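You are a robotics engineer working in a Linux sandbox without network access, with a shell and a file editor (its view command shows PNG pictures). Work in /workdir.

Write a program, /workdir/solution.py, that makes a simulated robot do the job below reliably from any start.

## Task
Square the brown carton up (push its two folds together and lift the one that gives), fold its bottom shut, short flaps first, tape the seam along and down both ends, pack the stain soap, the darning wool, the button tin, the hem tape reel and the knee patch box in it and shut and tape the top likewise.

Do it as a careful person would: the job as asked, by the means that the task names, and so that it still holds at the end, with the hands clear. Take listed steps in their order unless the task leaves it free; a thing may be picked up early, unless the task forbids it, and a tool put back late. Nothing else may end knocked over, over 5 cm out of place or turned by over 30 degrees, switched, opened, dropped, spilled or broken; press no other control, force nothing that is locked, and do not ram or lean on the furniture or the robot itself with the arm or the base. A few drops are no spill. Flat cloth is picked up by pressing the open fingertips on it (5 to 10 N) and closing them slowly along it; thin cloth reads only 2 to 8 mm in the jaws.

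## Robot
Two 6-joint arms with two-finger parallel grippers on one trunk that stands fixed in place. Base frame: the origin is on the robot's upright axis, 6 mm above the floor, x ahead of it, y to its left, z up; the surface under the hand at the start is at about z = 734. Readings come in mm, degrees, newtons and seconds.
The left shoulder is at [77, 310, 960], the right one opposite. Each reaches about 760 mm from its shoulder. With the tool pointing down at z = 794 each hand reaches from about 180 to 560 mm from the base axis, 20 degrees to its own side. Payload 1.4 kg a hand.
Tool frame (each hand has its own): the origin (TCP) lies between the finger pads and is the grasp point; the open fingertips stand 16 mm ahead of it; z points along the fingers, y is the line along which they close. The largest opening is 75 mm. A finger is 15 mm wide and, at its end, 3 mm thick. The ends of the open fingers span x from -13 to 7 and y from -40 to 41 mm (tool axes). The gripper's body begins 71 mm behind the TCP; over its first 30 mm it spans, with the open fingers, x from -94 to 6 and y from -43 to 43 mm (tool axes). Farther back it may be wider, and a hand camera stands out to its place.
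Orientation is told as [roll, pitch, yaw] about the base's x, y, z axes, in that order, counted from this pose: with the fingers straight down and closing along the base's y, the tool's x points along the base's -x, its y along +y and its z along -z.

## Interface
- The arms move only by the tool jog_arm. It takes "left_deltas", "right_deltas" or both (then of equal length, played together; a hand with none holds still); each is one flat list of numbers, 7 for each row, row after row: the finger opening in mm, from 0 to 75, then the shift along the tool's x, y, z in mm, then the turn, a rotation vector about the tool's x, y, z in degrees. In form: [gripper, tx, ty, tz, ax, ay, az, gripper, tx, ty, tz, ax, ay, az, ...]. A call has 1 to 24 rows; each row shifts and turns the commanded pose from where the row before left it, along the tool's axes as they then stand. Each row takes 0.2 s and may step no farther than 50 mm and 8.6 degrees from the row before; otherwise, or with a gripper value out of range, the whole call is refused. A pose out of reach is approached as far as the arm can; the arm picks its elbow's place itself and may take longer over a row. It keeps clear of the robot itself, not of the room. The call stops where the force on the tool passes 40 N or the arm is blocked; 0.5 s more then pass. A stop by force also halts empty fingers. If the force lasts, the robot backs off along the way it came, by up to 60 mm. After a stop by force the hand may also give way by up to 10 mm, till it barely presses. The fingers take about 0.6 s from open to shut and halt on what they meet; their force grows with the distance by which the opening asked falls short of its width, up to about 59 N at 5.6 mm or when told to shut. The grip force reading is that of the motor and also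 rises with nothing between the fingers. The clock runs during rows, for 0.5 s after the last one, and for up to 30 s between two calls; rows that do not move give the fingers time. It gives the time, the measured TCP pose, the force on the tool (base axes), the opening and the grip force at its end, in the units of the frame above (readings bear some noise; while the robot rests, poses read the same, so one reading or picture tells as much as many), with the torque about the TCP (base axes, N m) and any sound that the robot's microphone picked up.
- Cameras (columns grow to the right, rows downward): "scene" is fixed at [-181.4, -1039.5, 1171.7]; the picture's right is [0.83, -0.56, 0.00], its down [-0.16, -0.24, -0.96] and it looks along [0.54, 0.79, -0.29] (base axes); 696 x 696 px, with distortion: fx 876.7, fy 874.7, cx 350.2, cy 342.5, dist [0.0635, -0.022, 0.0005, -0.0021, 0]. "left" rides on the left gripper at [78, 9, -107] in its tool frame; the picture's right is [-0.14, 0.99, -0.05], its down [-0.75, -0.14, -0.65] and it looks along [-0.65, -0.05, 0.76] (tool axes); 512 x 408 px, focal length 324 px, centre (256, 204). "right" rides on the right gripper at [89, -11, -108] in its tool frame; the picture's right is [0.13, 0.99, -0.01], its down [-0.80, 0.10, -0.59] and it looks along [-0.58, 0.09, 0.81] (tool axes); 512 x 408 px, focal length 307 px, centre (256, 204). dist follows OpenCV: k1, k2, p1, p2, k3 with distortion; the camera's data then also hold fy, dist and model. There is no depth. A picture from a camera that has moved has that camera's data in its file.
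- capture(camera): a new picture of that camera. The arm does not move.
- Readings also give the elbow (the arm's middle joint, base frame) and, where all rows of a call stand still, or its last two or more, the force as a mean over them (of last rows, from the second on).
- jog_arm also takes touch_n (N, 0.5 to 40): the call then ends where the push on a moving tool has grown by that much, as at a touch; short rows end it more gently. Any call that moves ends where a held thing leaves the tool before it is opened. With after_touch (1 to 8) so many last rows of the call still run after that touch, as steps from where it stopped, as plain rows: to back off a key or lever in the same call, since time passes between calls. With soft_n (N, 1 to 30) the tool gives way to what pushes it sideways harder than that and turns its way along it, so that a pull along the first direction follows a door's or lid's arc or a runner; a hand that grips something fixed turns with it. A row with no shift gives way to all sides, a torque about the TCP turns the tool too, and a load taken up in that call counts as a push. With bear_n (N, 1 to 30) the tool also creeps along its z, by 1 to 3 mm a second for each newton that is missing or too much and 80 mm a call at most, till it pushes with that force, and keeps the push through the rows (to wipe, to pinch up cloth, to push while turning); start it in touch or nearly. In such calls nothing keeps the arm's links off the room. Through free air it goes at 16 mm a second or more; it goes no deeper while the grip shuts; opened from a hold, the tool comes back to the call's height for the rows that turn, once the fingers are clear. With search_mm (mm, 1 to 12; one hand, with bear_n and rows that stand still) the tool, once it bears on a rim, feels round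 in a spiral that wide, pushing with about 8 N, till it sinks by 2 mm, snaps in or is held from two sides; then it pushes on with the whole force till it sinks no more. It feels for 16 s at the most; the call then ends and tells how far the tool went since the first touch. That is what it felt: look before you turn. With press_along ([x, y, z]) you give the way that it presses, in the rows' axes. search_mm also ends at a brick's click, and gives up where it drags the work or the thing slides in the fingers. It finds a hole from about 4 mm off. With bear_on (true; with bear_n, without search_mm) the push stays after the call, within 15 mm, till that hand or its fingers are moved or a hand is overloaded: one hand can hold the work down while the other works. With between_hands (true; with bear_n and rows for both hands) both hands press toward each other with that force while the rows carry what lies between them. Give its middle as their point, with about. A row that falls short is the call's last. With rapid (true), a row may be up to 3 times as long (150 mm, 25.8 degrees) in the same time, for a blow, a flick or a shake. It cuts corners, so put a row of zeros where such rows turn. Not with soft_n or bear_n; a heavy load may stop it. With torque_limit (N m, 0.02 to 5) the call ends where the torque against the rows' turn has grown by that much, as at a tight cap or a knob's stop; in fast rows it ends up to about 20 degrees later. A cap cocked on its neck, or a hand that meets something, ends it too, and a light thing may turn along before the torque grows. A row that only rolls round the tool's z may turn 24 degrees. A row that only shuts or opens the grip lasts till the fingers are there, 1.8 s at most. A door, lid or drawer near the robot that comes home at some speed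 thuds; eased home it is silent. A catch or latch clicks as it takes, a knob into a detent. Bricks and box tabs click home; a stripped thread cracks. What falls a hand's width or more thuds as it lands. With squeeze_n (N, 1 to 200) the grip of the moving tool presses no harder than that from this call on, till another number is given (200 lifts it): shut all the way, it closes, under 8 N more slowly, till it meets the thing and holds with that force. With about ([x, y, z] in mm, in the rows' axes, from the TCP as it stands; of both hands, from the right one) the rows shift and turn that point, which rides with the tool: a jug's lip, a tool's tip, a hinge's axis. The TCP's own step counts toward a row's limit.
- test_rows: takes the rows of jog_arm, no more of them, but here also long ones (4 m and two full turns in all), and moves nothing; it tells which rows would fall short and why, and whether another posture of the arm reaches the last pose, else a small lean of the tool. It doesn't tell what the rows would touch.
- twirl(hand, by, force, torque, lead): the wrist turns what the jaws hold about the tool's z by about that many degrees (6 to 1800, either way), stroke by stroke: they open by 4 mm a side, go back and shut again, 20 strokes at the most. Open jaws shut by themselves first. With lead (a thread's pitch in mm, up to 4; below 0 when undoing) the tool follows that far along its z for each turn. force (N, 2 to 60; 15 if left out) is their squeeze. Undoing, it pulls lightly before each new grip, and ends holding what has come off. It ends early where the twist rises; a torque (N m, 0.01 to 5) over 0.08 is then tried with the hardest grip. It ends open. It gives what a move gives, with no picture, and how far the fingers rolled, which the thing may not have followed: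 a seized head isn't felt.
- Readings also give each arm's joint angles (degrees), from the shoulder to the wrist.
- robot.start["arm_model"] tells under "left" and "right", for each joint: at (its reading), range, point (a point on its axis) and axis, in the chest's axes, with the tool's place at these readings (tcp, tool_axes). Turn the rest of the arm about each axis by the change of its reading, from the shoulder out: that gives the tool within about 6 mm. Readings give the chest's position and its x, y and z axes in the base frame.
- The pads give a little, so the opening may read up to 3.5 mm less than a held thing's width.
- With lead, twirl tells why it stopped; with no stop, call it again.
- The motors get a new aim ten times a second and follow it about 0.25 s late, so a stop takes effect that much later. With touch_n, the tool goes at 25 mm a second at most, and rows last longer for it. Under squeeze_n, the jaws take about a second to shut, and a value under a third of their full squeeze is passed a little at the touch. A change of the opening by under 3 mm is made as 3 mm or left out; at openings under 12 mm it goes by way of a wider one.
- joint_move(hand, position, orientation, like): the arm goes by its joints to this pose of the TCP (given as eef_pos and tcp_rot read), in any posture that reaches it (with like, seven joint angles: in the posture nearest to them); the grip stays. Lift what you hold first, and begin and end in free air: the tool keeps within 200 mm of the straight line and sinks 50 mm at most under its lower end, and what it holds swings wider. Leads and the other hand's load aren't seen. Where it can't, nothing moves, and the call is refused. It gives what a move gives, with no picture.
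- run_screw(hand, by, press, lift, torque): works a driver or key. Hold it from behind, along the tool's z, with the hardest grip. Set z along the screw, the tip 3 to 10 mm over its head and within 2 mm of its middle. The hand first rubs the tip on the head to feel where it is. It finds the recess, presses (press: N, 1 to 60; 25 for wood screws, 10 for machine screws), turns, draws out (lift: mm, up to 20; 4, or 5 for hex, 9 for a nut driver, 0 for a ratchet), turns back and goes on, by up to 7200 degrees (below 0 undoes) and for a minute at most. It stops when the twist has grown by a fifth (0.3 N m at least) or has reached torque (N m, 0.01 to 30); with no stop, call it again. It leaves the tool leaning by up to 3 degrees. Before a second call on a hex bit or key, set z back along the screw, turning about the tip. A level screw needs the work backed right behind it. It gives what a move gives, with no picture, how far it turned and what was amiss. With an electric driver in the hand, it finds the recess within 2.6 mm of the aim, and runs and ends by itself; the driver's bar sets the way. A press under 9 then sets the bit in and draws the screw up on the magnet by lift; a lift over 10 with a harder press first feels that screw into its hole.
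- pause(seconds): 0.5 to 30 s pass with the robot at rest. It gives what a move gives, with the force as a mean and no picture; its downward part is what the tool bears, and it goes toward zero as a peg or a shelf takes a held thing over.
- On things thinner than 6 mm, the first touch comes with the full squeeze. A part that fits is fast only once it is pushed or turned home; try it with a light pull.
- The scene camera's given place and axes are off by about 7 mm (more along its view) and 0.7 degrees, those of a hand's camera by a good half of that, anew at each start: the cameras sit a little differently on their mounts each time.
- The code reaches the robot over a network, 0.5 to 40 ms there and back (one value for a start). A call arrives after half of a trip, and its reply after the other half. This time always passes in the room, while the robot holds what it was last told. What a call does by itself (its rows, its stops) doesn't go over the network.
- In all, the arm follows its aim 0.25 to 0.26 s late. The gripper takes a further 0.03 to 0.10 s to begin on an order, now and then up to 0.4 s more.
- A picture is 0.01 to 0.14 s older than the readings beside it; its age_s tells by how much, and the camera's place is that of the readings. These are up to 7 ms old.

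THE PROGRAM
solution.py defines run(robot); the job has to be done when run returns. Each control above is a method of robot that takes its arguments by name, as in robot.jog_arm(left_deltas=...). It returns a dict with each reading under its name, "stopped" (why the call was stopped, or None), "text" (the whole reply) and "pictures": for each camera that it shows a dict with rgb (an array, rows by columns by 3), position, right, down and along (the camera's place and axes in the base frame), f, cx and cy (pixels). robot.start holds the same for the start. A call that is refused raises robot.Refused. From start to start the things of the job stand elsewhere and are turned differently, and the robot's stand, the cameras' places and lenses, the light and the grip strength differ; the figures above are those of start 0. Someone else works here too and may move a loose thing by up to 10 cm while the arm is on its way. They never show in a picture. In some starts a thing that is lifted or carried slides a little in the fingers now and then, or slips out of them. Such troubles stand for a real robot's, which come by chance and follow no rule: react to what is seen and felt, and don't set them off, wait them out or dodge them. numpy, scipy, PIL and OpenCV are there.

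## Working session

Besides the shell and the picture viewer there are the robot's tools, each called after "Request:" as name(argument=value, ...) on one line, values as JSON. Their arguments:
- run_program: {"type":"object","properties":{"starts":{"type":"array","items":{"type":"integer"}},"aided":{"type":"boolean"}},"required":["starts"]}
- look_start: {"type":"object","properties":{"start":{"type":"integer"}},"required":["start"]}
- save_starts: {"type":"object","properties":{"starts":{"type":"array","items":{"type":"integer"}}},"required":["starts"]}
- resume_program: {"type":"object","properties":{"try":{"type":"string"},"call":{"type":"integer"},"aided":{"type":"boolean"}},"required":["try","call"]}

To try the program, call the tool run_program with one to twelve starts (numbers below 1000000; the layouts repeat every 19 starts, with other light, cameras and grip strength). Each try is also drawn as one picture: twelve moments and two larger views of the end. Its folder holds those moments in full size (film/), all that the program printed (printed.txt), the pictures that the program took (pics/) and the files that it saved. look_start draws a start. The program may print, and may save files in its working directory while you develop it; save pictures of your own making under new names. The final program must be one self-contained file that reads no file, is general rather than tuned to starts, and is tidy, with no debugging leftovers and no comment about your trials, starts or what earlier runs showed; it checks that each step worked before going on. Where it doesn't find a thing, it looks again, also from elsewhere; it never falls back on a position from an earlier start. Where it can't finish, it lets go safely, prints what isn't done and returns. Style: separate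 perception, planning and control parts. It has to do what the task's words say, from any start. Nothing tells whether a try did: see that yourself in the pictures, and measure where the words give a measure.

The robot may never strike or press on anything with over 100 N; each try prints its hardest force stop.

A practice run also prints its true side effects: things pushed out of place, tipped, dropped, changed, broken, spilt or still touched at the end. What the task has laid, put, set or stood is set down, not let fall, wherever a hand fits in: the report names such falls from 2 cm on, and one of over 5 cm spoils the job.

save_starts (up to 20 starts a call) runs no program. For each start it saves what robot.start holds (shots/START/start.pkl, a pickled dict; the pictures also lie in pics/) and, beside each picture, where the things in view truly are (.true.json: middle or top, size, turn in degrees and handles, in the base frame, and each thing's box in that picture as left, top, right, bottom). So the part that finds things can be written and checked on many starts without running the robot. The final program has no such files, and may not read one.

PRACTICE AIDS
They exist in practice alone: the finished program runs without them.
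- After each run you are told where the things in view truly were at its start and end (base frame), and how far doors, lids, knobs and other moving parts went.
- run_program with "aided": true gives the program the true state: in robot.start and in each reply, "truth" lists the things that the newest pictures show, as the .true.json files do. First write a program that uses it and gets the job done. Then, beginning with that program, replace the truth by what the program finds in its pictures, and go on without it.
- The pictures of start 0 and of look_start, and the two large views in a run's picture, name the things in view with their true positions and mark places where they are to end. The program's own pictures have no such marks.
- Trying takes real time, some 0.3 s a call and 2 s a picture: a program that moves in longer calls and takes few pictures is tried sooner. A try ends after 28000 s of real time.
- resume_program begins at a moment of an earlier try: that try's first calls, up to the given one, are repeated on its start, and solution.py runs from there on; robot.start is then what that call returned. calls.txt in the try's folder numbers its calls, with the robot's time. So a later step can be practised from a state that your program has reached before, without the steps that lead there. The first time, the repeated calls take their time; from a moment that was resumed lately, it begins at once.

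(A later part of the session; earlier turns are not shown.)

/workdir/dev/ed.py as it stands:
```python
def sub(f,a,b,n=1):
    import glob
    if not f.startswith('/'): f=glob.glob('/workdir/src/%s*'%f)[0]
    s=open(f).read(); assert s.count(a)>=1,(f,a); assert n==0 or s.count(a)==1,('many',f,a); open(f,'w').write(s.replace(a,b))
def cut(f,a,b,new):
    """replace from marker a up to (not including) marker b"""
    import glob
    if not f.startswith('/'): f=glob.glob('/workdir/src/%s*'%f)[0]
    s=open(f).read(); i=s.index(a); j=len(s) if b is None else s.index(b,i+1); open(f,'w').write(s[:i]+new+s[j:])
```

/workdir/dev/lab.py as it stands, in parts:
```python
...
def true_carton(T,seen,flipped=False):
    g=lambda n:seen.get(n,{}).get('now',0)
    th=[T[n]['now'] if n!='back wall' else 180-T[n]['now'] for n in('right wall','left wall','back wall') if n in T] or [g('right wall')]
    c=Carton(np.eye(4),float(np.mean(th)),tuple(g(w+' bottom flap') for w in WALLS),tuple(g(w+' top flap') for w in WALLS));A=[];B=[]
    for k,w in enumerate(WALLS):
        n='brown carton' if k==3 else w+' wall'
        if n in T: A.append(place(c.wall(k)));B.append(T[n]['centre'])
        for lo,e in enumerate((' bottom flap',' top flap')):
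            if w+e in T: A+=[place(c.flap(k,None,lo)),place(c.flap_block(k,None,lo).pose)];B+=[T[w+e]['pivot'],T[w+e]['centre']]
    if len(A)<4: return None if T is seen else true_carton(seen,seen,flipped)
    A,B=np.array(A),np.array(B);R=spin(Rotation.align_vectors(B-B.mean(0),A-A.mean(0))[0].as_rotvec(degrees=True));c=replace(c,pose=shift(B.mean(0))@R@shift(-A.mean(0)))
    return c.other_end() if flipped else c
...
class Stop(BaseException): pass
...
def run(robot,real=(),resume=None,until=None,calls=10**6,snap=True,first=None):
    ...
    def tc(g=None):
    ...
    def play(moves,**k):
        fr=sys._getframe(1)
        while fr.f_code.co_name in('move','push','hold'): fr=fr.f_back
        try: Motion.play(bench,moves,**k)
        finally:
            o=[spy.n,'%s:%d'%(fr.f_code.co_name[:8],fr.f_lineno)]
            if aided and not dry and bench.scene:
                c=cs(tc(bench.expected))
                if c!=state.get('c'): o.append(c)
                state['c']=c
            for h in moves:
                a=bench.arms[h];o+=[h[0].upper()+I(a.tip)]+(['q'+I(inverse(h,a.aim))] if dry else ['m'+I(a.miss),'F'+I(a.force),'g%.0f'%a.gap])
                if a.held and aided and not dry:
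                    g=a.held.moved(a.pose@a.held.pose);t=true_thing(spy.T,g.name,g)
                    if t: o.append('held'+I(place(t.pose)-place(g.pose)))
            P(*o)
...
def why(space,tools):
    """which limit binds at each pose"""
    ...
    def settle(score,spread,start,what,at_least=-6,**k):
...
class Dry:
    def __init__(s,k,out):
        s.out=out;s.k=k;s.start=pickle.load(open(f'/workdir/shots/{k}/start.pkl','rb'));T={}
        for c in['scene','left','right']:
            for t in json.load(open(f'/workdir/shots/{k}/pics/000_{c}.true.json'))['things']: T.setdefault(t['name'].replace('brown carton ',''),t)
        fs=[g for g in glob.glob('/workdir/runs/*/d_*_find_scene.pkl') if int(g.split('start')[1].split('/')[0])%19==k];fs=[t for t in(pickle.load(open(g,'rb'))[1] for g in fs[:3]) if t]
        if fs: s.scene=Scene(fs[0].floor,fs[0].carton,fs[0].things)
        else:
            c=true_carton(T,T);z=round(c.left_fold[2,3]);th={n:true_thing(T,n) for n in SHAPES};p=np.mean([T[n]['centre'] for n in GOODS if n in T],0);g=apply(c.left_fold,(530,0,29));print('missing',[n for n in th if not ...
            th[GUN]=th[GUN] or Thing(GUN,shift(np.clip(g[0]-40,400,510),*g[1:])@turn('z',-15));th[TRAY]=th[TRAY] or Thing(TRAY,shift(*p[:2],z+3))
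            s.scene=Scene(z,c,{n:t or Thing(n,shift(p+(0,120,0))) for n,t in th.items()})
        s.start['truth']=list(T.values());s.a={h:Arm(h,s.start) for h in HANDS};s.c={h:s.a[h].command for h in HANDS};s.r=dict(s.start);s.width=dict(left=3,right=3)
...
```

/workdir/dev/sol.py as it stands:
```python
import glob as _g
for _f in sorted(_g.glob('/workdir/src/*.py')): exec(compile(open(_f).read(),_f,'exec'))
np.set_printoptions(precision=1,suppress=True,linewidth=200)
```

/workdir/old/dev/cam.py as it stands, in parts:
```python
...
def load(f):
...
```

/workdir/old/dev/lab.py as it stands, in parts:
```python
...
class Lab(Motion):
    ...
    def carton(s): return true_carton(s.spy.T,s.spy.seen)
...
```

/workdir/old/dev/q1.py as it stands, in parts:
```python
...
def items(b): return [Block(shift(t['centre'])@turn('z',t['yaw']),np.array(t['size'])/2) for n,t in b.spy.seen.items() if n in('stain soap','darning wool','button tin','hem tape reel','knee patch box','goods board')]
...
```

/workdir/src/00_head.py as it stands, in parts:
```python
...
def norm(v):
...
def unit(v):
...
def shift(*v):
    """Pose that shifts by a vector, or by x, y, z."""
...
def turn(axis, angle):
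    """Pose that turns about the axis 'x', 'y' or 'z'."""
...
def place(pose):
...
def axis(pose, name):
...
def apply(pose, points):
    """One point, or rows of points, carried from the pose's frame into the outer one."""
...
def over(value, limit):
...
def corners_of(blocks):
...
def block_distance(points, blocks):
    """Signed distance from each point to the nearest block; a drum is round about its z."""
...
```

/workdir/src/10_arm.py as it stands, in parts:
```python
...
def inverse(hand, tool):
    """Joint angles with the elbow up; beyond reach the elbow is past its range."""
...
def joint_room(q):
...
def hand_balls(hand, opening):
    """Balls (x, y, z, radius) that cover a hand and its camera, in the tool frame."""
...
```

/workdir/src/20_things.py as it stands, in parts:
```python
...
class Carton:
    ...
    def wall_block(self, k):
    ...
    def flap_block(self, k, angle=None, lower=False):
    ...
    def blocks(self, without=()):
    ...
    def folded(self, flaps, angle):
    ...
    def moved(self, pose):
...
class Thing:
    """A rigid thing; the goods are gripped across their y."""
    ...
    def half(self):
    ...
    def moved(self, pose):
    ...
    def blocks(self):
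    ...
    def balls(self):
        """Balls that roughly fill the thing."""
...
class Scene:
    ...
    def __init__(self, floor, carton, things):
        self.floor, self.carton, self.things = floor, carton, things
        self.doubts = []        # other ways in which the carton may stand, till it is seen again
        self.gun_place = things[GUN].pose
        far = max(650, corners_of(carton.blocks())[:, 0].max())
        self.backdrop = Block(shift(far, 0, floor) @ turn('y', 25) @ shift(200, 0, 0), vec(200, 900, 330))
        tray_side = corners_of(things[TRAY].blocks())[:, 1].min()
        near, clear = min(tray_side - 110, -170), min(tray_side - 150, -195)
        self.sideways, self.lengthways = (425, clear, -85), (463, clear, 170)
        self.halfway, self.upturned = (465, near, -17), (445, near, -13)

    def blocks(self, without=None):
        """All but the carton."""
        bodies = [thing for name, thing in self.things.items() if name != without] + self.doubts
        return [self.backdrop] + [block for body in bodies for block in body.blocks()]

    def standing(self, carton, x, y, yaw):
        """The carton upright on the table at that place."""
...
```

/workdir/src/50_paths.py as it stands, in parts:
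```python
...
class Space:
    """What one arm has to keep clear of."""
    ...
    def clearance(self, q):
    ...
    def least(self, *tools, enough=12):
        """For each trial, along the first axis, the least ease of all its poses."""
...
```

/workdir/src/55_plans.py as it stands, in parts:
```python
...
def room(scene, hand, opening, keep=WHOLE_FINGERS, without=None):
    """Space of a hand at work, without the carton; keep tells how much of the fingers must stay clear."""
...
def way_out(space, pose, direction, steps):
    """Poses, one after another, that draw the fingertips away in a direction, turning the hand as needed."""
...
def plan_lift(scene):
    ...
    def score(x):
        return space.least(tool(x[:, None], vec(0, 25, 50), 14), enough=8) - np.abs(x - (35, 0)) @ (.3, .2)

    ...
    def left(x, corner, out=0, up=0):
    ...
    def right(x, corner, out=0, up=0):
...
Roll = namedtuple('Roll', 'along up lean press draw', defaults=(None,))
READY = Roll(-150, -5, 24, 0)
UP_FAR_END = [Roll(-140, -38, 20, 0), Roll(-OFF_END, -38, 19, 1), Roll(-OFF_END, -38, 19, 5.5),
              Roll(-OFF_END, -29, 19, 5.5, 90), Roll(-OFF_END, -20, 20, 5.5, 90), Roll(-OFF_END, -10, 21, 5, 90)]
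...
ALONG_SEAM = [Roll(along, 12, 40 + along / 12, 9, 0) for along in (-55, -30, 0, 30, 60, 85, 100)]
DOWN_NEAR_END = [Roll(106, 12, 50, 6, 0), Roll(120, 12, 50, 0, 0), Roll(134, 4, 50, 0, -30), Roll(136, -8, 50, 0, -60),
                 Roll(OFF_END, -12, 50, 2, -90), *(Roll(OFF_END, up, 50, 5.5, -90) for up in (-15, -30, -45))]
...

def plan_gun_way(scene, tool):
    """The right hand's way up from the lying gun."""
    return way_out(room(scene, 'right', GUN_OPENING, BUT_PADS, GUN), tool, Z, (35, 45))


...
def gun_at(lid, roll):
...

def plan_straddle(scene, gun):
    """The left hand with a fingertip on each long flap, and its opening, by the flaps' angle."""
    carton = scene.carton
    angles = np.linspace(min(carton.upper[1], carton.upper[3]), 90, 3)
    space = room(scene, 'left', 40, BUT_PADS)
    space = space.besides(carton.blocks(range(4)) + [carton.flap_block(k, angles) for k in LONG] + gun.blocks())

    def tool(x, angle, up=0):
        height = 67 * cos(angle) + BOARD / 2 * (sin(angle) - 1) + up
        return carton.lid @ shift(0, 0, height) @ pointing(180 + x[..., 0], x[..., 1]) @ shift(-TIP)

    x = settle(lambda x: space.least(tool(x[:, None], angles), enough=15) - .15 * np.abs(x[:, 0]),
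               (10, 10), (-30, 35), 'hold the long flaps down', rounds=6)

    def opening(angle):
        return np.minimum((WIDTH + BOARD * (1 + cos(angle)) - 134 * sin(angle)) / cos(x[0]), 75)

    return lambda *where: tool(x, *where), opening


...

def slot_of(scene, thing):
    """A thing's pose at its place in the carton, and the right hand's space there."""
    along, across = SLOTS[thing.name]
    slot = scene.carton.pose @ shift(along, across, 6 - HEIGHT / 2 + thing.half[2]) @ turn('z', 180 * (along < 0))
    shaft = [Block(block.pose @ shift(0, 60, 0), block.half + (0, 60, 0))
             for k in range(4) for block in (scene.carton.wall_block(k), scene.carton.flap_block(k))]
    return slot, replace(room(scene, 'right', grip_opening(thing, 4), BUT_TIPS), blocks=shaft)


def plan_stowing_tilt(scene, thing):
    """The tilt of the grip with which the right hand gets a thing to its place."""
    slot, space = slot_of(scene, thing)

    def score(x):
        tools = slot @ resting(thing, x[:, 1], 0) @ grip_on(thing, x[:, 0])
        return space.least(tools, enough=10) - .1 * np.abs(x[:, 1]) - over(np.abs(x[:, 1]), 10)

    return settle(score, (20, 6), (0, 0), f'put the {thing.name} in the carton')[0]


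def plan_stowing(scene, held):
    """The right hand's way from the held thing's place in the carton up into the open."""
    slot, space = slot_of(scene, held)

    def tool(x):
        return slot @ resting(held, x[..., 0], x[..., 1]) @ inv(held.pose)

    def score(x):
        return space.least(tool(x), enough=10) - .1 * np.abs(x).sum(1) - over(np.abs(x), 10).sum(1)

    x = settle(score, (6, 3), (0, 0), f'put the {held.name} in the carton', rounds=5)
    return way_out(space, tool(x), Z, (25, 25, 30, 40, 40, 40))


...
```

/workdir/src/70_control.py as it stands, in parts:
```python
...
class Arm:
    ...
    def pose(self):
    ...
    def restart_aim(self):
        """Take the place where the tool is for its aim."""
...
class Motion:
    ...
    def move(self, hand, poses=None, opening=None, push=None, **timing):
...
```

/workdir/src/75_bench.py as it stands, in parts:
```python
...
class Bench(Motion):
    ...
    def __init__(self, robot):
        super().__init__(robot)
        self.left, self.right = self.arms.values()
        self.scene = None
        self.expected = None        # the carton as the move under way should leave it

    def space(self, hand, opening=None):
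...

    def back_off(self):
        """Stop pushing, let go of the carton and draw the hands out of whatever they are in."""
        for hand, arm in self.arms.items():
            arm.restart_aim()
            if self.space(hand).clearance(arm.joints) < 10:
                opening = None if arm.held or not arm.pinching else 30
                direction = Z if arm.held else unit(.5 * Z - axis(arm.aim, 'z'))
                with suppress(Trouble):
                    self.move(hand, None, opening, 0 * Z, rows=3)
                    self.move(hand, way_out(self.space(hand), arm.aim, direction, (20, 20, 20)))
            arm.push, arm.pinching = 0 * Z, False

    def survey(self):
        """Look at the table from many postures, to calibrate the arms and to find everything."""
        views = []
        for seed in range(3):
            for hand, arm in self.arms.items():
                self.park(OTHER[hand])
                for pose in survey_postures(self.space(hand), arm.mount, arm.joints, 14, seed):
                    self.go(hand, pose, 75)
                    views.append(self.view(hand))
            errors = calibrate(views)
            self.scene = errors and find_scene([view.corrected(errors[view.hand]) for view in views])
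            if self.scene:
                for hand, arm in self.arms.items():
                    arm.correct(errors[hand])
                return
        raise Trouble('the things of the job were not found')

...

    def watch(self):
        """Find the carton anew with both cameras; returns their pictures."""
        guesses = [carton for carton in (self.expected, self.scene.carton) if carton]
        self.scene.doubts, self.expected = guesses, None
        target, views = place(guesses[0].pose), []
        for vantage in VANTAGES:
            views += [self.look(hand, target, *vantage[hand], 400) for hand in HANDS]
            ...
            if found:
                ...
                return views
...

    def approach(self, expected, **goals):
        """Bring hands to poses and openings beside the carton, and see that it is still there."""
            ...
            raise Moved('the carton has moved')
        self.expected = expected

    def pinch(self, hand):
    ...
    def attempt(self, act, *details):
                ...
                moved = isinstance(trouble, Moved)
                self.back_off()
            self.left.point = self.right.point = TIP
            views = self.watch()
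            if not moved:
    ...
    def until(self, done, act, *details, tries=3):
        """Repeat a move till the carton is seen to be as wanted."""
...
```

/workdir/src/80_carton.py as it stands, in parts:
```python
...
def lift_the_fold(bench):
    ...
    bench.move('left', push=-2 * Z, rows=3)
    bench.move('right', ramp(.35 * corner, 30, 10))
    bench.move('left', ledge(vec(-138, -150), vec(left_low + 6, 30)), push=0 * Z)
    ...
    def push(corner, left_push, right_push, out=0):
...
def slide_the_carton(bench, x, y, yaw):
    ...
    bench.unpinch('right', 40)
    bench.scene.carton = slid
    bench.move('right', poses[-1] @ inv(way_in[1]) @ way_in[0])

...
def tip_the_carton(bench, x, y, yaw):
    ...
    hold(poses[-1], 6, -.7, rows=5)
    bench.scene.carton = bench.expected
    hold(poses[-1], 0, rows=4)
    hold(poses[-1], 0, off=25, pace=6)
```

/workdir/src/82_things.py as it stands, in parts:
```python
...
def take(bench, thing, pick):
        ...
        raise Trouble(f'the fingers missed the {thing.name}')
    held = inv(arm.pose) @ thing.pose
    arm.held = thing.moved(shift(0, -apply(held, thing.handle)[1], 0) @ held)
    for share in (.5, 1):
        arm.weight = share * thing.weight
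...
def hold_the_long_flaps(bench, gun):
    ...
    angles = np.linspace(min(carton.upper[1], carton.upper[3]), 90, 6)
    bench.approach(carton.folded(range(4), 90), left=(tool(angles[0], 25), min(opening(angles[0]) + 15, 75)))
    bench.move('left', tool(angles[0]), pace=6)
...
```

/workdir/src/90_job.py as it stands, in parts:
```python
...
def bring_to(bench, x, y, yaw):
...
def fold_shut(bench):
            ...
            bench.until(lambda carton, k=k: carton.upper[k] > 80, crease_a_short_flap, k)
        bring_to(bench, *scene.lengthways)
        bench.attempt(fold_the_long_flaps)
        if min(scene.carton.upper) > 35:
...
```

```bash
cd /workdir; cat > /tmp/a.py <<'E'
from lab import *
s=pickle.load(open('/workdir/view/dry/7_348.pkl','rb'));c0=replace(s.carton,corner=90)
course=[READY]+UP_FAR_END+ONTO_LID+ALONG_SEAM+DOWN_NEAR_END+CUTTING+[CUTTING[-1]._replace(along=145)]
for low in(0,90):
 for y in(-195,-225):
  for yaw in(165,171,177):
    o=[]
    for x in(463,475,490,505):
        c=s.standing(replace(c0,lower=(low,)*4),x,y,yaw);T=np.array([gun_at(c.lid,r)@GUN_GRIP for r in course]);q=inverse('right',T);r=joint_room(q)
        sp=Space('right',np.r_[hand_balls('right',20),Thing(GUN,inv(GUN_GRIP)).balls()],s.floor,[s.backdrop]);cl=sp.clearance(q)
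        o.append('%d: room %.0f@%d cl %.0f@%d |'%(x,r.min(),r.argmin(),cl.min(),cl.argmin()))
    print(low,y,yaw,*o)
E
dev/py /tmp/a.py;  for k in 14 18; do grep -B7 -m1 '!!' view/dry/$k.txt; done
```

```text
0 -195 165 463: room 3@25 cl 13@29 | 475: room 4@25 cl 17@30 | 490: room 5@34 cl 16@23 | 505: room 5@34 cl 16@24 |
0 -195 171 463: room 13@29 cl 17@30 | 475: room 14@29 cl 17@22 | 490: room 7@0 cl 17@29 | 505: room -17@0 cl 17@25 |
0 -195 177 463: room 4@0 cl 16@25 | 475: room -16@0 cl 18@25 | 490: room -29@0 cl 20@25 | 505: room -42@0 cl 23@25 |
0 -225 165 463: room 12@29 cl 13@29 | 475: room 12@29 cl 17@30 | 490: room 12@29 cl 17@22 | 505: room 9@0 cl 17@29 |
0 -225 171 463: room 14@6 cl 11@25 | 475: room 8@0 cl 12@25 | 490: room -15@0 cl 14@25 | 505: room -28@0 cl 17@25 |
0 -225 177 463: room -18@0 cl 33@29 | 475: room -28@0 cl 36@24 | 490: room -40@0 cl 37@24 | 505: room -53@0 cl 38@24 |
90 -195 165 463: room -7@29 cl -46@29 | 475: room -7@29 cl -45@29 | 490: room -5@29 cl -45@29 | 505: room -3@29 cl -34@29 |
90 -195 171 463: room -3@29 cl -30@29 | 475: room -2@29 cl -31@29 | 490: room -1@29 cl -28@29 | 505: room 1@29 cl -16@29 |
90 -195 177 463: room 8@29 cl 4@29 | 475: room 9@29 cl 6@29 | 490: room 10@29 cl 9@29 | 505: room -12@1 cl 3@1 |
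90 -225 165 463: room -5@29 cl -36@29 | 475: room -5@29 cl -37@29 | 490: room -4@29 cl -37@29 | 505: room -2@29 cl -31@29 |
90 -225 171 463: room 4@29 cl -8@29 | 475: room 4@29 cl -9@29 | 490: room 5@29 cl -5@29 | 505: room 6@29 cl -3@1 |
90 -225 177 463: room 13@24 cl -2@29 | 475: room 13@4 cl -2@29 | 490: room -6@1 cl 3@29 | 505: room -23@1 cl 14@29 |
307 travel:177 R[360 -667 828] q[-55 34 4 28 19 -36]
308 lay_down:52 R[360 -667 783] q[-55 39 8 20 19 -36]
309 lay_down:54 R[360 -667 748] q[-55 44 9 14 19 -36]
310 lay_down:56 R[360 -667 748] q[-55 44 9 14 19 -36]
311 lay_down:62 R[360 -667 748] q[-55 44 9 14 19 -36]
312 lay_down:64 R[360 -667 748] q[-55 44 9 14 19 -36]
313 lay_down:65 R[360 -667 828] q[-55 34 4 28 19 -36]
!! Setback: the left arm cannot reach.
335 travel:177 R[360 -705 836] q[-58 41 -8 35 20 -39]
336 lay_down:52 R[360 -705 791] q[-58 44 -4 27 20 -39]
337 lay_down:54 R[360 -705 756] q[-58 48 -3 21 20 -39]
338 lay_down:56 R[360 -705 756] q[-58 48 -3 21 20 -39]
339 lay_down:62 R[360 -705 756] q[-58 48 -3 21 20 -39]
340 lay_down:64 R[360 -705 756] q[-58 48 -3 21 20 -39]
341 lay_down:65 R[360 -705 836] q[-58 41 -8 35 20 -39]
!! Setback: the left arm cannot reach.
```

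```bash
cd /workdir; cat > /tmp/a.py <<'E'
from lab import *
s=pickle.load(open('/workdir/view/dry/7_348.pkl','rb'));c0=replace(s.carton,corner=90)
course=[READY,UP_FAR_END[0],ONTO_LID[1],ALONG_SEAM[2],DOWN_NEAR_END[2],DOWN_NEAR_END[3],DOWN_NEAR_END[-1],CUTTING[-1]]
def ease(low,x,y,yaw,t,gx,floor):
    s.floor=floor;c=s.standing(replace(c0,lower=(low,)*4),0,0,180);G=shift(gx,HANDLE[1],-5)@turn('y',180-t)
    T=(shift(x,y,0)@turn('z',yaw-180))[...,None,:,:]@np.array([gun_at(c.lid,r)@G for r in course])
    sp=Space('right',np.r_[hand_balls('right',20),Thing(GUN,inv(G)).balls()],s.floor,[s.backdrop]);return sp.ease(T,12).min(-1)
yaws=np.arange(155,200,2.)
for low,floor in((0,749),(90,731)):
  for t,gx in((30,-50),(40,-50),(50,-55),(20,-50)):
    print('low',low,'t',t,gx)
    for y in(-140,-175,-210):
        o=[]
        for x in(445,460,475,490,505):
            e=ease(low,x,y,yaws,t,gx,floor);ok=yaws[e>0];o.append('%d: %s'%(x,'%d-%d'%(ok[0],ok[-1]) if len(ok) else '-------'))
        print('  ',y,*o)
E
dev/py /tmp/a.py; grep -h find_scene view/dry/*.txt | sed 's/.*u\[0 0 0 0\]//' | cut -c1-52 | paste - - -; grep -h missing view/dry/*.txt | sort | uniq -c
```

```text
low 0 t 30 -50
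   -140 445: 173-183 460: 173-181 475: 173-177 490: 171-175 505: 171-171
   -175 445: 169-181 460: 169-179 475: 167-175 490: 167-173 505: 167-169
   -210 445: 169-173 460: 163-175 475: 163-173 490: 163-169 505: 163-167
low 0 t 40 -50
   -140 445: 175-185 460: 175-181 475: 173-177 490: 173-173 505: -------
   -175 445: 177-181 460: 171-179 475: 169-175 490: 169-171 505: 167-167
   -210 445: 175-175 460: 171-175 475: 165-173 490: 165-169 505: 163-165
low 0 t 50 -55
   -140 445: ------- 460: 179-179 475: ------- 490: ------- 505: -------
   -175 445: ------- 460: ------- 475: 173-173 490: ------- 505: -------
   -210 445: ------- 460: ------- 475: ------- 490: 167-167 505: -------
low 0 t 20 -50
   -140 445: 173-183 460: 173-181 475: 173-177 490: 173-175 505: 173-173
   -175 445: 169-179 460: 169-177 475: 169-175 490: 169-173 505: 169-171
   -210 445: 165-173 460: 163-173 475: 163-171 490: 165-169 505: 165-167
low 90 t 30 -50
   -140 445: ------- 460: 185-185 475: 183-185 490: 183-183 505: -------
   -175 445: ------- 460: ------- 475: ------- 490: 179-181 505: -------
   -210 445: ------- 460: ------- 475: ------- 490: 175-175 505: -------
low 90 t 40 -50
   -140 445: ------- 460: 187-189 475: 187-189 490: 185-185 505: -------
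   -175 445: ------- 460: ------- 475: 183-183 490: 181-183 505: -------
   -210 445: ------- 460: ------- 475: ------- 490: 177-177 505: -------
low 90 t 50 -55
   -140 445: ------- 460: 189-193 475: 187-191 490: ------- 505: -------
   -175 445: ------- 460: ------- 475: 185-187 490: 181-185 505: -------
   -210 445: ------- 460: ------- 475: ------- 490: 177-181 505: -------
low 90 t 20 -50
   -140 445: ------- 460: ------- 475: 181-183 490: 181-181 505: -------
   -175 445: ------- 460: ------- 475: ------- 490: 177-179 505: -------
   -210 445: ------- 460: ------- 475: ------- 490: 175-175 505: -------
 ['[485 -549 763] y-8', '[461 110 737] y5', '[551 10	 ['[401 -589 764] y-2', '[457 82 738] y-4', '[466 32	 ['[510 -538 772] y-15', '[457 133 746] y-7', '[551 
 ['[400 -577 765] y-15', '[474 100 740] y0', '[602 1	 ['[510 -503 774] y-15', '[442 167 748] y0', '[471 1	 ['[510 -540 762] y-15', '[487 147 736] y0', '[518 1
 ['[400 -660 764] y-15', '[448 28 738] y-14', '[427 	 ['[476 -445 766] y-15', '[411 205 740] y0', '[343 2	 ['[510 -540 769] y-15', '[496 116 743] y0', '[485 7
 ['[476 -685 778] y-15', '[443 44 752] y0', '[552 25	 ['[400 -698 772] y-15', '[477 9 747] y0', '[422 54 	 ['[421 -584 777] y-2', '[472 73 751] y15', '[464 35
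 ['[400 -637 765] y-15', '[468 30 740] y0', '[578 30	 ['[413 -462 761] y-15', '[451 185 735] y-6', '[547 	 ['[400 -534 776] y-15', '[438 151 750] y0', '[377 1
 ['[491 -475 760] y-15', '[459 196 735] y25', '[485 	 ['[471 -543 777] y-15', '[455 140 751] y0', '[374 1	 ['[446 -471 770] y-15', '[450 188 744] y10', '[537 
 ['[457 -586 760] y-15', '[477 102 735] y0', '[585 6		
     10 missing ['tape gun', 'tray']
      6 missing ['tape gun']
```

```bash
cd /workdir; cat > /tmp/a.py <<'E'
from lab import *
s=pickle.load(open('/workdir/view/dry/7_348.pkl','rb'));c0=replace(s.carton,corner=90)
course=[READY,UP_FAR_END[0],ONTO_LID[1],ALONG_SEAM[2],ALONG_SEAM[-1],DOWN_NEAR_END[2],DOWN_NEAR_END[3],DOWN_NEAR_END[-1],CUTTING[-1]]
def tools(low,x,y,yaw,t,gx,floor):
    s.floor=floor;c=s.standing(replace(c0,lower=(low,)*4),0,0,180);G=shift(gx,HANDLE[1],-5)@turn('y',180-t)
    T=(shift(x,y,0)@turn('z',yaw-180))[...,None,:,:]@np.array([gun_at(c.lid,r)@G for r in course])
    return Space('right',np.r_[hand_balls('right',20),Thing(GUN,inv(G)).balls()],s.floor,[s.backdrop]),T
yaws=np.arange(120,240,2.);xs=np.arange(400,560,10.)
for low,floor in((0,749),(90,731)):
  for t in(-15,0,15,30,45):
    o=[]
    for y in(-60,-100,-140,-180,-220,-260,-300):
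        sp,T=tools(low,xs[:,None],y,yaws,t,-50,floor);ok=sp.ease(T,12).min(-1)>0;i=ok.sum(1).argmax();Y_=yaws[ok[i]]
        o.append('%d: %3d %s|'%(y,ok.sum(),'%d %d-%d'%(xs[i],Y_[0],Y_[-1]) if len(Y_) else '-'*11))
    print(low,'t%3d'%t,*o)
why(*tools(90,480,-175,178,30,-50,731))
E
dev/py /tmp/a.py
```

```text
0 t-15 -60:   0 -----------| -100:   0 -----------| -140:   0 -----------| -180:   0 -----------| -220:   0 -----------| -260:   0 -----------| -300:   0 -----------|
0 t  0 -60:   0 -----------| -100:   0 -----------| -140:   0 -----------| -180:   0 -----------| -220:   0 -----------| -260:   0 -----------| -300:   0 -----------|
0 t 15 -60:  19 400 188-194| -100:  29 410 182-190| -140:  32 420 176-182| -180:  29 450 170-178| -220:  30 460 164-172| -260:  28 460 158-166| -300:  28 460 152-160|
0 t 30 -60:  29 400 186-196| -100:  39 420 180-192| -140:  38 430 174-186| -180:  41 450 168-180| -220:  35 460 162-174| -260:  38 470 156-168| -300:  35 460 152-162|
0 t 45 -60:   9 410 190-194| -100:  12 430 184-188| -140:  13 450 178-182| -180:  12 470 170-176| -220:  12 470 166-172| -260:  12 480 160-166| -300:  11 480 154-160|
90 t-15 -60:   0 -----------| -100:   0 -----------| -140:   0 -----------| -180:   0 -----------| -220:   0 -----------| -260:   0 -----------| -300:   0 -----------|
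90 t  0 -60:   0 -----------| -100:   0 -----------| -140:   0 -----------| -180:   0 -----------| -220:   0 -----------| -260:   0 -----------| -300:   0 -----------|
90 t 15 -60:  13 430 192-194| -100:   6 460 186-188| -140:   3 480 180-182| -180:   1 490 176-176| -220:   2 490 170-172| -260:   2 490 166-168| -300:   3 490 160-164|
90 t 30 -60:  11 420 196-198| -100:   8 440 190-192| -140:   4 480 184-186| -180:   2 490 178-180| -220:   0 -----------| -260:   0 -----------| -300:   0 -----------|
90 t 45 -60:   7 420 200-202| -100:   7 440 194-196| -140:   5 460 188-190| -180:   5 480 182-184| -220:   1 490 178-178| -260:   0 -----------| -300:   0 -----------|
r [583 -174 1019] q [-4 50 -37 56 61 85] room 27 floor 88 block 20 (#4 None ball [-143 17 96 14]) all 20
r [586 -174 989] q [-4 54 -38 58 61 85] room 27 floor 55 block 12 (#4 None ball [-143 17 96 14]) all 12
r [546 -172 1045] q [-5 38 -21 51 61 85] room 27 floor 115 block 45 (#3 None ball 6) all 45
r [383 -167 1016] q [-6 1 40 16 63 83] room 25 floor 105 block 53 (#3 None ball 6) all 53
r [259 -162 1000] q [-10 -31 67 16 65 78] room 18 floor 105 block 31 (#3 None ball 6) all 31
r [221 -161 989] q [-12 -43 74 24 67 74] room 11 floor 97 block 19 (#3 None ball 6) all 19
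r [219 -161 977] q [-12 -42 77 20 67 73] room 8 floor 85 block 11 (#3 None ball 1) all 11
r [230 -161 940] q [-11 -27 82 -1 66 75] room 3 floor 48 block -8 (#3 None ball 1) all -8
r [327 -165 973] q [-7 1 45 34 61 80] room 27 floor 37 block 53 (#3 None ball 6) all 37
```

```bash
cd /workdir; dev/py - <<'E'
from lab import *
for k in range(19):
    T={}
    for c in['scene','left','right']:
        for t in json.load(open(f'/workdir/shots/{k}/pics/000_{c}.true.json'))['things']: T.setdefault(t['name'].replace('brown carton ',''),t)
    for f in glob.glob(f'/workdir/runs/*_start{k}/s_*.pkl'): T.update(pickle.load(open(f,'rb'))['seen'])
    c=true_carton(T,T)
    print(k,'far %d'%corners_of(c.blocks())[:,0].max(),[(n,t.get('centre'),t.get('size'),t.get('yaw'),t.get('tilt')) for n,t in T.items() if not any(w in n for w in('flap','wall','inside','brown','gun','board')) and n not in GOODS])
E
```

```text
0 far 694 [('orange t-shirt', [826.0, 297.0, 772.0], None, None, None), ('small washing tub', [831.0, 285.0, 779.0], [215.0, 340.0, 90.0], -88.0, 0)]
1 far 609 [('orange t-shirt', [831.0, 218.0, 772.0], None, None, None), ('carton leaflet', [780.0, -253.0, 868.0], [420.0, 193.0, 265.0], -90.0, 0)]
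2 far 639 [('carton leaflet', [834.0, -314.0, 881.0], [420.0, 193.0, 265.0], -85.0, 0)]
3 far 560 []
4 far 661 []
5 far 606 []
6 far 638 []
7 far 630 []
8 far 661 []
9 far 619 []
10 far 686 []
11 far 608 []
12 far 698 []
13 far 698 []
14 far 590 []
15 far 629 []
16 far 741 []
17 far 618 []
18 far 562 []
```

```bash
cd /workdir; dev/py dev/pics.py -r 040 -c 2 -w 512
```

```text
(no output)
```

View /workdir/view/a.png

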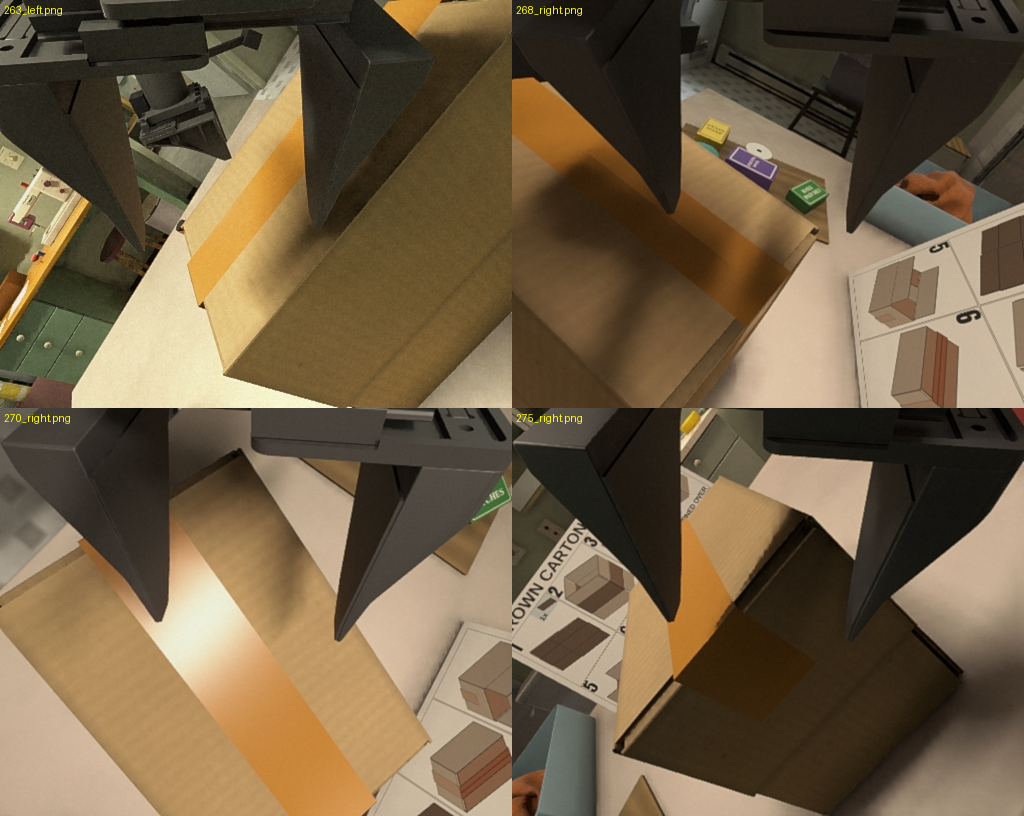

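```bash
cd /workdir; dev/py - <<'E'
from ed import *
sub('20',"far = max(650, corners_of(carton.blocks())[:, 0].max())","far = max(570, corners_of(carton.blocks())[:, 0].max()) + 70")
cut('20',"        near, clear = ","\n    def blocks(self, without=None)","""        line = min(tray_side - 110, -170)
        self.sideways = 425, min(tray_side - 150, -195), -85
        self.halfway, self.upturned = (465, line, -17), (445, line, -13)
""")
sub('55',"READY = Roll(-150, -5, 24, 0)","READY = Roll(-142, -5, 24, 0)")
sub('55',"[Roll(-140, -38, 20, 0),","[Roll(-138, -38, 20, 0),")
cut('55',"DOWN_NEAR_END = ","\n\ndef plan_gun_way","""DOWN_NEAR_END = [Roll(106, 12, 50, 6, 0), Roll(120, 12, 50, 0, 0), Roll(134, 4, 50, 0, -30), Roll(135, -8, 50, 0, -60),
                 Roll(OFF_END, -12, 50, 2, -90), Roll(OFF_END, -15, 50, 5.5, -90), Roll(OFF_END, -30, 49, 5.5, -90),
                 Roll(OFF_END, -42, 47, 5.5, -90)]
CUTTING = [Roll(OFF_END, up, lean, 5, -90) for up, lean in ((-46, 41), (-49, 34), (-52, 26), (-54, 18))]
""")
sub('55',"def plan_straddle(",'''def taping_ease(scene, lids):
    """For each lid, the least ease of the right arm and the gun on their way over it."""
    balls = np.r_[hand_balls('right', 20), Thing(GUN, inv(GUN_GRIP)).balls()]
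    extremes = READY, UP_FAR_END[0], ONTO_LID[1], ALONG_SEAM[-1], DOWN_NEAR_END[3], *DOWN_NEAR_END[-2:], CUTTING[-1]
    return Space('right', balls, scene.floor, [scene.backdrop]).least(*(gun_at(lids, r) @ GUN_GRIP for r in extremes))


def plan_taping_place(scene):
    """Place and heading of the carton at which the gun gets all along the seam."""
    tray = scene.things[TRAY].blocks()

    def score(x):
        cartons = [scene.carton.moved(shift(x[:, 0], x[:, 1], scene.carton.pose[2, 3]) @ turn('z', x[:, 2] + astray))
                   for astray in (-2, 2)]
        foot = corners_of(cartons[0].blocks()[:4]) * (1 - Z) + scene.floor * Z
        ease = np.min([taping_ease(scene, carton.lid) for carton in cartons], 0)
        return ease - over(30, block_distance(foot, tray).min(1)) - over(np.abs(x[:, 1] + 165), 30) * .1

    return settle(score, (20, 20, 5), (475, scene.upturned[1], 175), 'tape the carton', -15)


def plan_straddle(''')
cut('55',"def plan_stowing_tilt","def plan_stowing(",'''def stowing_tilt(thing):
    """The tilt of the grip at which the hand fits in the carton over a thing's place."""
    return 3 - abs(SLOTS[thing.name][0]) / 2


''')
cut('55',"def slot_of","def stowing_tilt","")
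sub('55',"    slot, space = slot_of(scene, held)\n","""    carton, (along, across) = scene.carton, SLOTS[held.name]
    slot = carton.pose @ shift(along, across, 6 - HEIGHT / 2 + held.half[2]) @ turn('z', 180 * (along < 0))
    shaft = [Block(block.pose @ shift(0, 60, 0), block.half + (0, 60, 0))
             for k in range(4) for block in (carton.wall_block(k), carton.flap_block(k))]
    space = replace(room(scene, 'right', held.width, BUT_TIPS), blocks=shaft)
""")
sub('82',"plan_stowing_tilt(scene, thing)","stowing_tilt(thing)")
sub('82',"""    held = inv(arm.pose) @ thing.pose
    arm.held = thing.moved(shift(0, -apply(held, thing.handle)[1], 0) @ held)
""","""    arm.held = thing.moved(shift(place(inv(arm.pose) @ arm.aim) * (1 - Y)) @ inv(pick.grip))
""")
sub('90',"        bring_to(bench, *scene.lengthways)\n","        bench.until(lambda carton: taping_ease(scene, carton.lid[None])[0] > -1, slide_the_carton,\n                    *plan_taping_place(scene), tries=4)\n")
E
dev/dryall
```

```text
0 END 765 sim 1615  31s ['OK']
1 END 727 sim 1552  29s ['OK']
2 END 269 sim 542  16s ['ods, fold the top shut, tape the top (the right arm has no clear way).']
3 END 757 sim 1607  32s ['OK']
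4 END 263 sim 530  16s ['ods, fold the top shut, tape the top (the right arm has no clear way).']
5 END 743 sim 1570  30s ['OK']
6 END 264 sim 520  16s ['ods, fold the top shut, tape the top (the right arm has no clear way).']
7 END 272 sim 548  16s ['ods, fold the top shut, tape the top (the right arm has no clear way).']
8 END 267 sim 530  16s ['ods, fold the top shut, tape the top (the right arm has no clear way).']
9 END 259 sim 524  17s ['ods, fold the top shut, tape the top (the right arm has no clear way).']
10 END 767 sim 1620  32s ['OK']
11 END 752 sim 1597  30s ['OK']
12 END 777 sim 1641  32s ['OK']
13 END 797 sim 1685  33s ['OK']
14 END 268 sim 533  16s ['ods, fold the top shut, tape the top (the right arm has no clear way).']
15 END 758 sim 1612  30s ['OK']
16 END 770 sim 1622  32s ['the right arm cannot reach.', 'OK']
17 END 750 sim 1597  35s ['OK']
18 END 737 sim 1567  31s ['OK']
```

```bash
cd /workdir; for k in 7 2; do grep -B8 -A2 -m1 '!!' view/dry/$k.txt|cut -c1-150; done; grep -B6 -m1 '!!' view/dry/16.txt;  grep -h -B1 'MARK.*fold_the_long' view/dry/{0,1,3,13,16,18}.txt | grep find_c
```

```text
259 fold_the:167 L[453 -140 973] q[-41 47 -43 56 -35 91] R[446 -224 973] q[-12 20 6 56 45 59]
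260 fold_the:167 L[453 -147 968] q[-42 48 -43 55 -34 91] R[447 -218 968] q[-11 20 7 54 45 60]
261 fold_the:167 L[452 -154 961] q[-42 49 -43 54 -34 90] R[447 -211 961] q[-10 20 9 51 45 62]
262 fold_the:167 L[452 -159 952] q[-43 49 -43 52 -34 90] R[448 -206 952] q[-9 20 11 48 44 63]
263 fold_the:167 L[451 -163 942] q[-43 50 -41 50 -34 89] R[448 -202 942] q[-8 21 13 45 44 64]
264 fold_the:167 L[451 -166 929] q[-43 50 -39 47 -34 89] R[448 -199 929] q[-8 21 15 42 44 64]
265 fold_the:170 R[445 -238 985] q[-14 20 3 61 45 56] L[454 -127 985] q[-40 45 -43 58 -35 93]
267 travel:177 L[398 20 1024] q[-59 27 -17 64 43 37]
!! Not done: fold the bottom shut, tape the bottom, turn the carton over, pack the goods, fold the top shut, tape the top (the right arm has no clear 
269 back_off:48 R[445 -238 985] q[-14 20 3 61 45 56]
270 back_off:49 R[437 -263 1039] q[-18 19 -8 75 45 51]
255 fold_the:167 L[453 -140 973] q[-41 47 -43 56 -35 91] R[446 -224 973] q[-12 20 6 56 45 59]
256 fold_the:167 L[453 -147 968] q[-42 48 -43 55 -34 91] R[447 -218 968] q[-11 20 7 54 45 60]
257 fold_the:167 L[452 -154 961] q[-42 49 -43 54 -34 90] R[447 -211 961] q[-10 20 9 51 45 62]
258 fold_the:167 L[452 -159 952] q[-43 49 -43 52 -34 90] R[448 -206 952] q[-9 20 11 48 44 63]
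259 fold_the:167 L[451 -163 942] q[-43 50 -41 50 -34 89] R[448 -202 942] q[-8 21 13 45 44 64]
260 fold_the:167 L[451 -166 929] q[-43 50 -39 47 -34 89] R[448 -199 929] q[-8 21 15 42 44 64]
261 fold_the:170 R[445 -238 985] q[-14 20 3 61 45 56] L[454 -127 985] q[-40 45 -43 58 -35 93]
263 travel:177 L[386 27 1009] q[-58 25 -14 64 39 39]
!! Not done: fold the bottom shut, tape the bottom, turn the carton over, pack the goods, fold the top shut, tape the top (the right arm has no clear 
265 back_off:48 R[445 -238 985] q[-14 20 3 61 45 56]
266 back_off:49 R[437 -263 1039] q[-18 19 -8 75 45 51]
84 lift_the:31 L[415 -237 744] q[-64 67 -18 -5 12 79] R[531 -422 811] q[-13 58 -39 71 11 -41]
85 lift_the:31 L[415 -237 744] q[-64 67 -18 -5 12 79] R[525 -411 830] q[-12 55 -36 72 11 -39]
86 lift_the:31 L[415 -237 744] q[-64 67 -18 -5 12 79] R[518 -398 847] q[-10 51 -33 72 11 -38]
87 lift_the:35 R[537 -433 784] q[-14 62 -40 69 11 -42]
88 lift_the:36 L[415 -237 744] q[-64 67 -18 -5 12 79]
88 lift_the:37 R[537 -433 784] q[-14 62 -40 69 11 -42]
!! Setback: the right arm cannot reach.
237 == find_carton C[461 -187 860] y175 t0 sq90 u[88 0 88 0]
665 == find_carton C[483 -195 786] y179 t0 sq90 u[88 0 88 0]
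236 == find_carton C[461 -187 861] y175 t0 sq90 u[88 0 88 0]
628 == find_carton C[481 -194 787] y179 t0 sq90 u[88 0 88 0]
243 == find_carton C[450 -187 863] y175 t0 sq90 u[88 0 88 0]
656 == find_carton C[479 -195 789] y179 t0 sq90 u[88 0 88 0]
239 == find_carton C[461 -187 859] y175 t0 sq90 u[88 0 88 0]
698 == find_carton C[484 -193 785] y179 t0 sq90 u[88 0 88 0]
248 == find_carton C[450 -182 867] y175 t0 sq90 u[88 0 88 0]
669 == find_carton C[474 -194 793] y180 t0 sq90 u[88 0 88 0]
243 == find_carton C[465 -214 870] y171 t0 sq90 u[88 0 88 0]
635 == find_carton C[469 -200 796] y179 t0 sq90 u[88 0 88 0]
```

```bash
cd /workdir; dev/py - <<'E'
from ed import *
cut('75',"    def back_off(self):","    def survey(self):",'''    def back_off(self):
        """Stop pushing, let go of the carton and draw the hands out of whatever they are in."""
        for hand, arm in self.arms.items():
            arm.point = TIP
            if norm(arm.miss) > 12:
                arm.restart_aim()
            with suppress(Trouble):
                if arm.pinching or arm.push.any():
                    self.move(hand, opening=30 if arm.pinching else None, push=0 * Z, rows=4)
                arm.pinching = False
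                if self.space(hand).clearance(arm.joints) < 10:
                    direction = Z if arm.held else unit(.3 * Z - axis(arm.aim, 'z'))
                    self.move(hand, way_out(self.space(hand), arm.aim, direction, (20, 20, 20))[1:], pace=14)

''')
cut('75',"    def watch(self):","        for vantage in","""    def watch(self):
        \"\"\"Come clear of the carton and find it anew with both cameras; returns their pictures.\"\"\"
        guesses = self.scene.doubts or [self.scene.carton]
        target, views = place(guesses[0].pose), []
        self.back_off()
""")
sub('75',"        self.expected = None        # the carton as the move under way should leave it\n","")
sub('75',"        self.expected = expected\n","        self.scene.doubts = [expected, self.scene.carton]\n")
sub('75',"""                self.back_off()
            self.left.point = self.right.point = TIP
""","")
sub('80',"    bench.scene.carton = bench.expected\n","")
sub('80',"    bench.scene.carton = slid\n","")
sub('82',"bench.scene.carton = bench.expected","bench.scene.carton, bench.scene.doubts = shut, []")
sub('82',"    bench.approach(carton.folded(range(4), 90), left","    shut = carton.folded(range(4), 90)\n    bench.approach(shut, left")
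sub('80',"ramp(.35 * corner, 30, 10)","ramp(.35 * corner, 16, 6)")
sub('55',"vec(0, 25, 50), 14)","vec(0, 20, 50), 16, 6)")
sub('/workdir/dev/lab.py',"tc(bench.expected)","tc((bench.scene.doubts+[None])[0])")
E
dev/dryall; dev/use ""
```

```text
0 END 768 sim 1618  31s ['OK']
1 END 734 sim 1563  30s ['OK']
2 END 754 sim 1592  35s ['OK']
3 END 761 sim 1617  33s ['OK']
4 END 763 sim 1614  31s ['OK']
5 END 746 sim 1579  32s ['OK']
6 END 775 sim 1618  30s ['OK']
7 END 760 sim 1603  31s ['OK']
8 END 776 sim 1647  32s ['OK']
9 END 749 sim 1590  30s ['OK']
10 END 770 sim 1631  32s ['OK']
11 END 756 sim 1605  32s ['OK']
12 END 782 sim 1651  33s ['OK']
13 END 799 sim 1686  32s ['OK']
14 END 737 sim 1557  31s ['OK']
15 END 763 sim 1622  30s ['OK']
16 END 775 sim 1630  33s ['OK']
17 END 759 sim 1612  37s ['OK']
18 END 743 sim 1578  30s ['OK']
```

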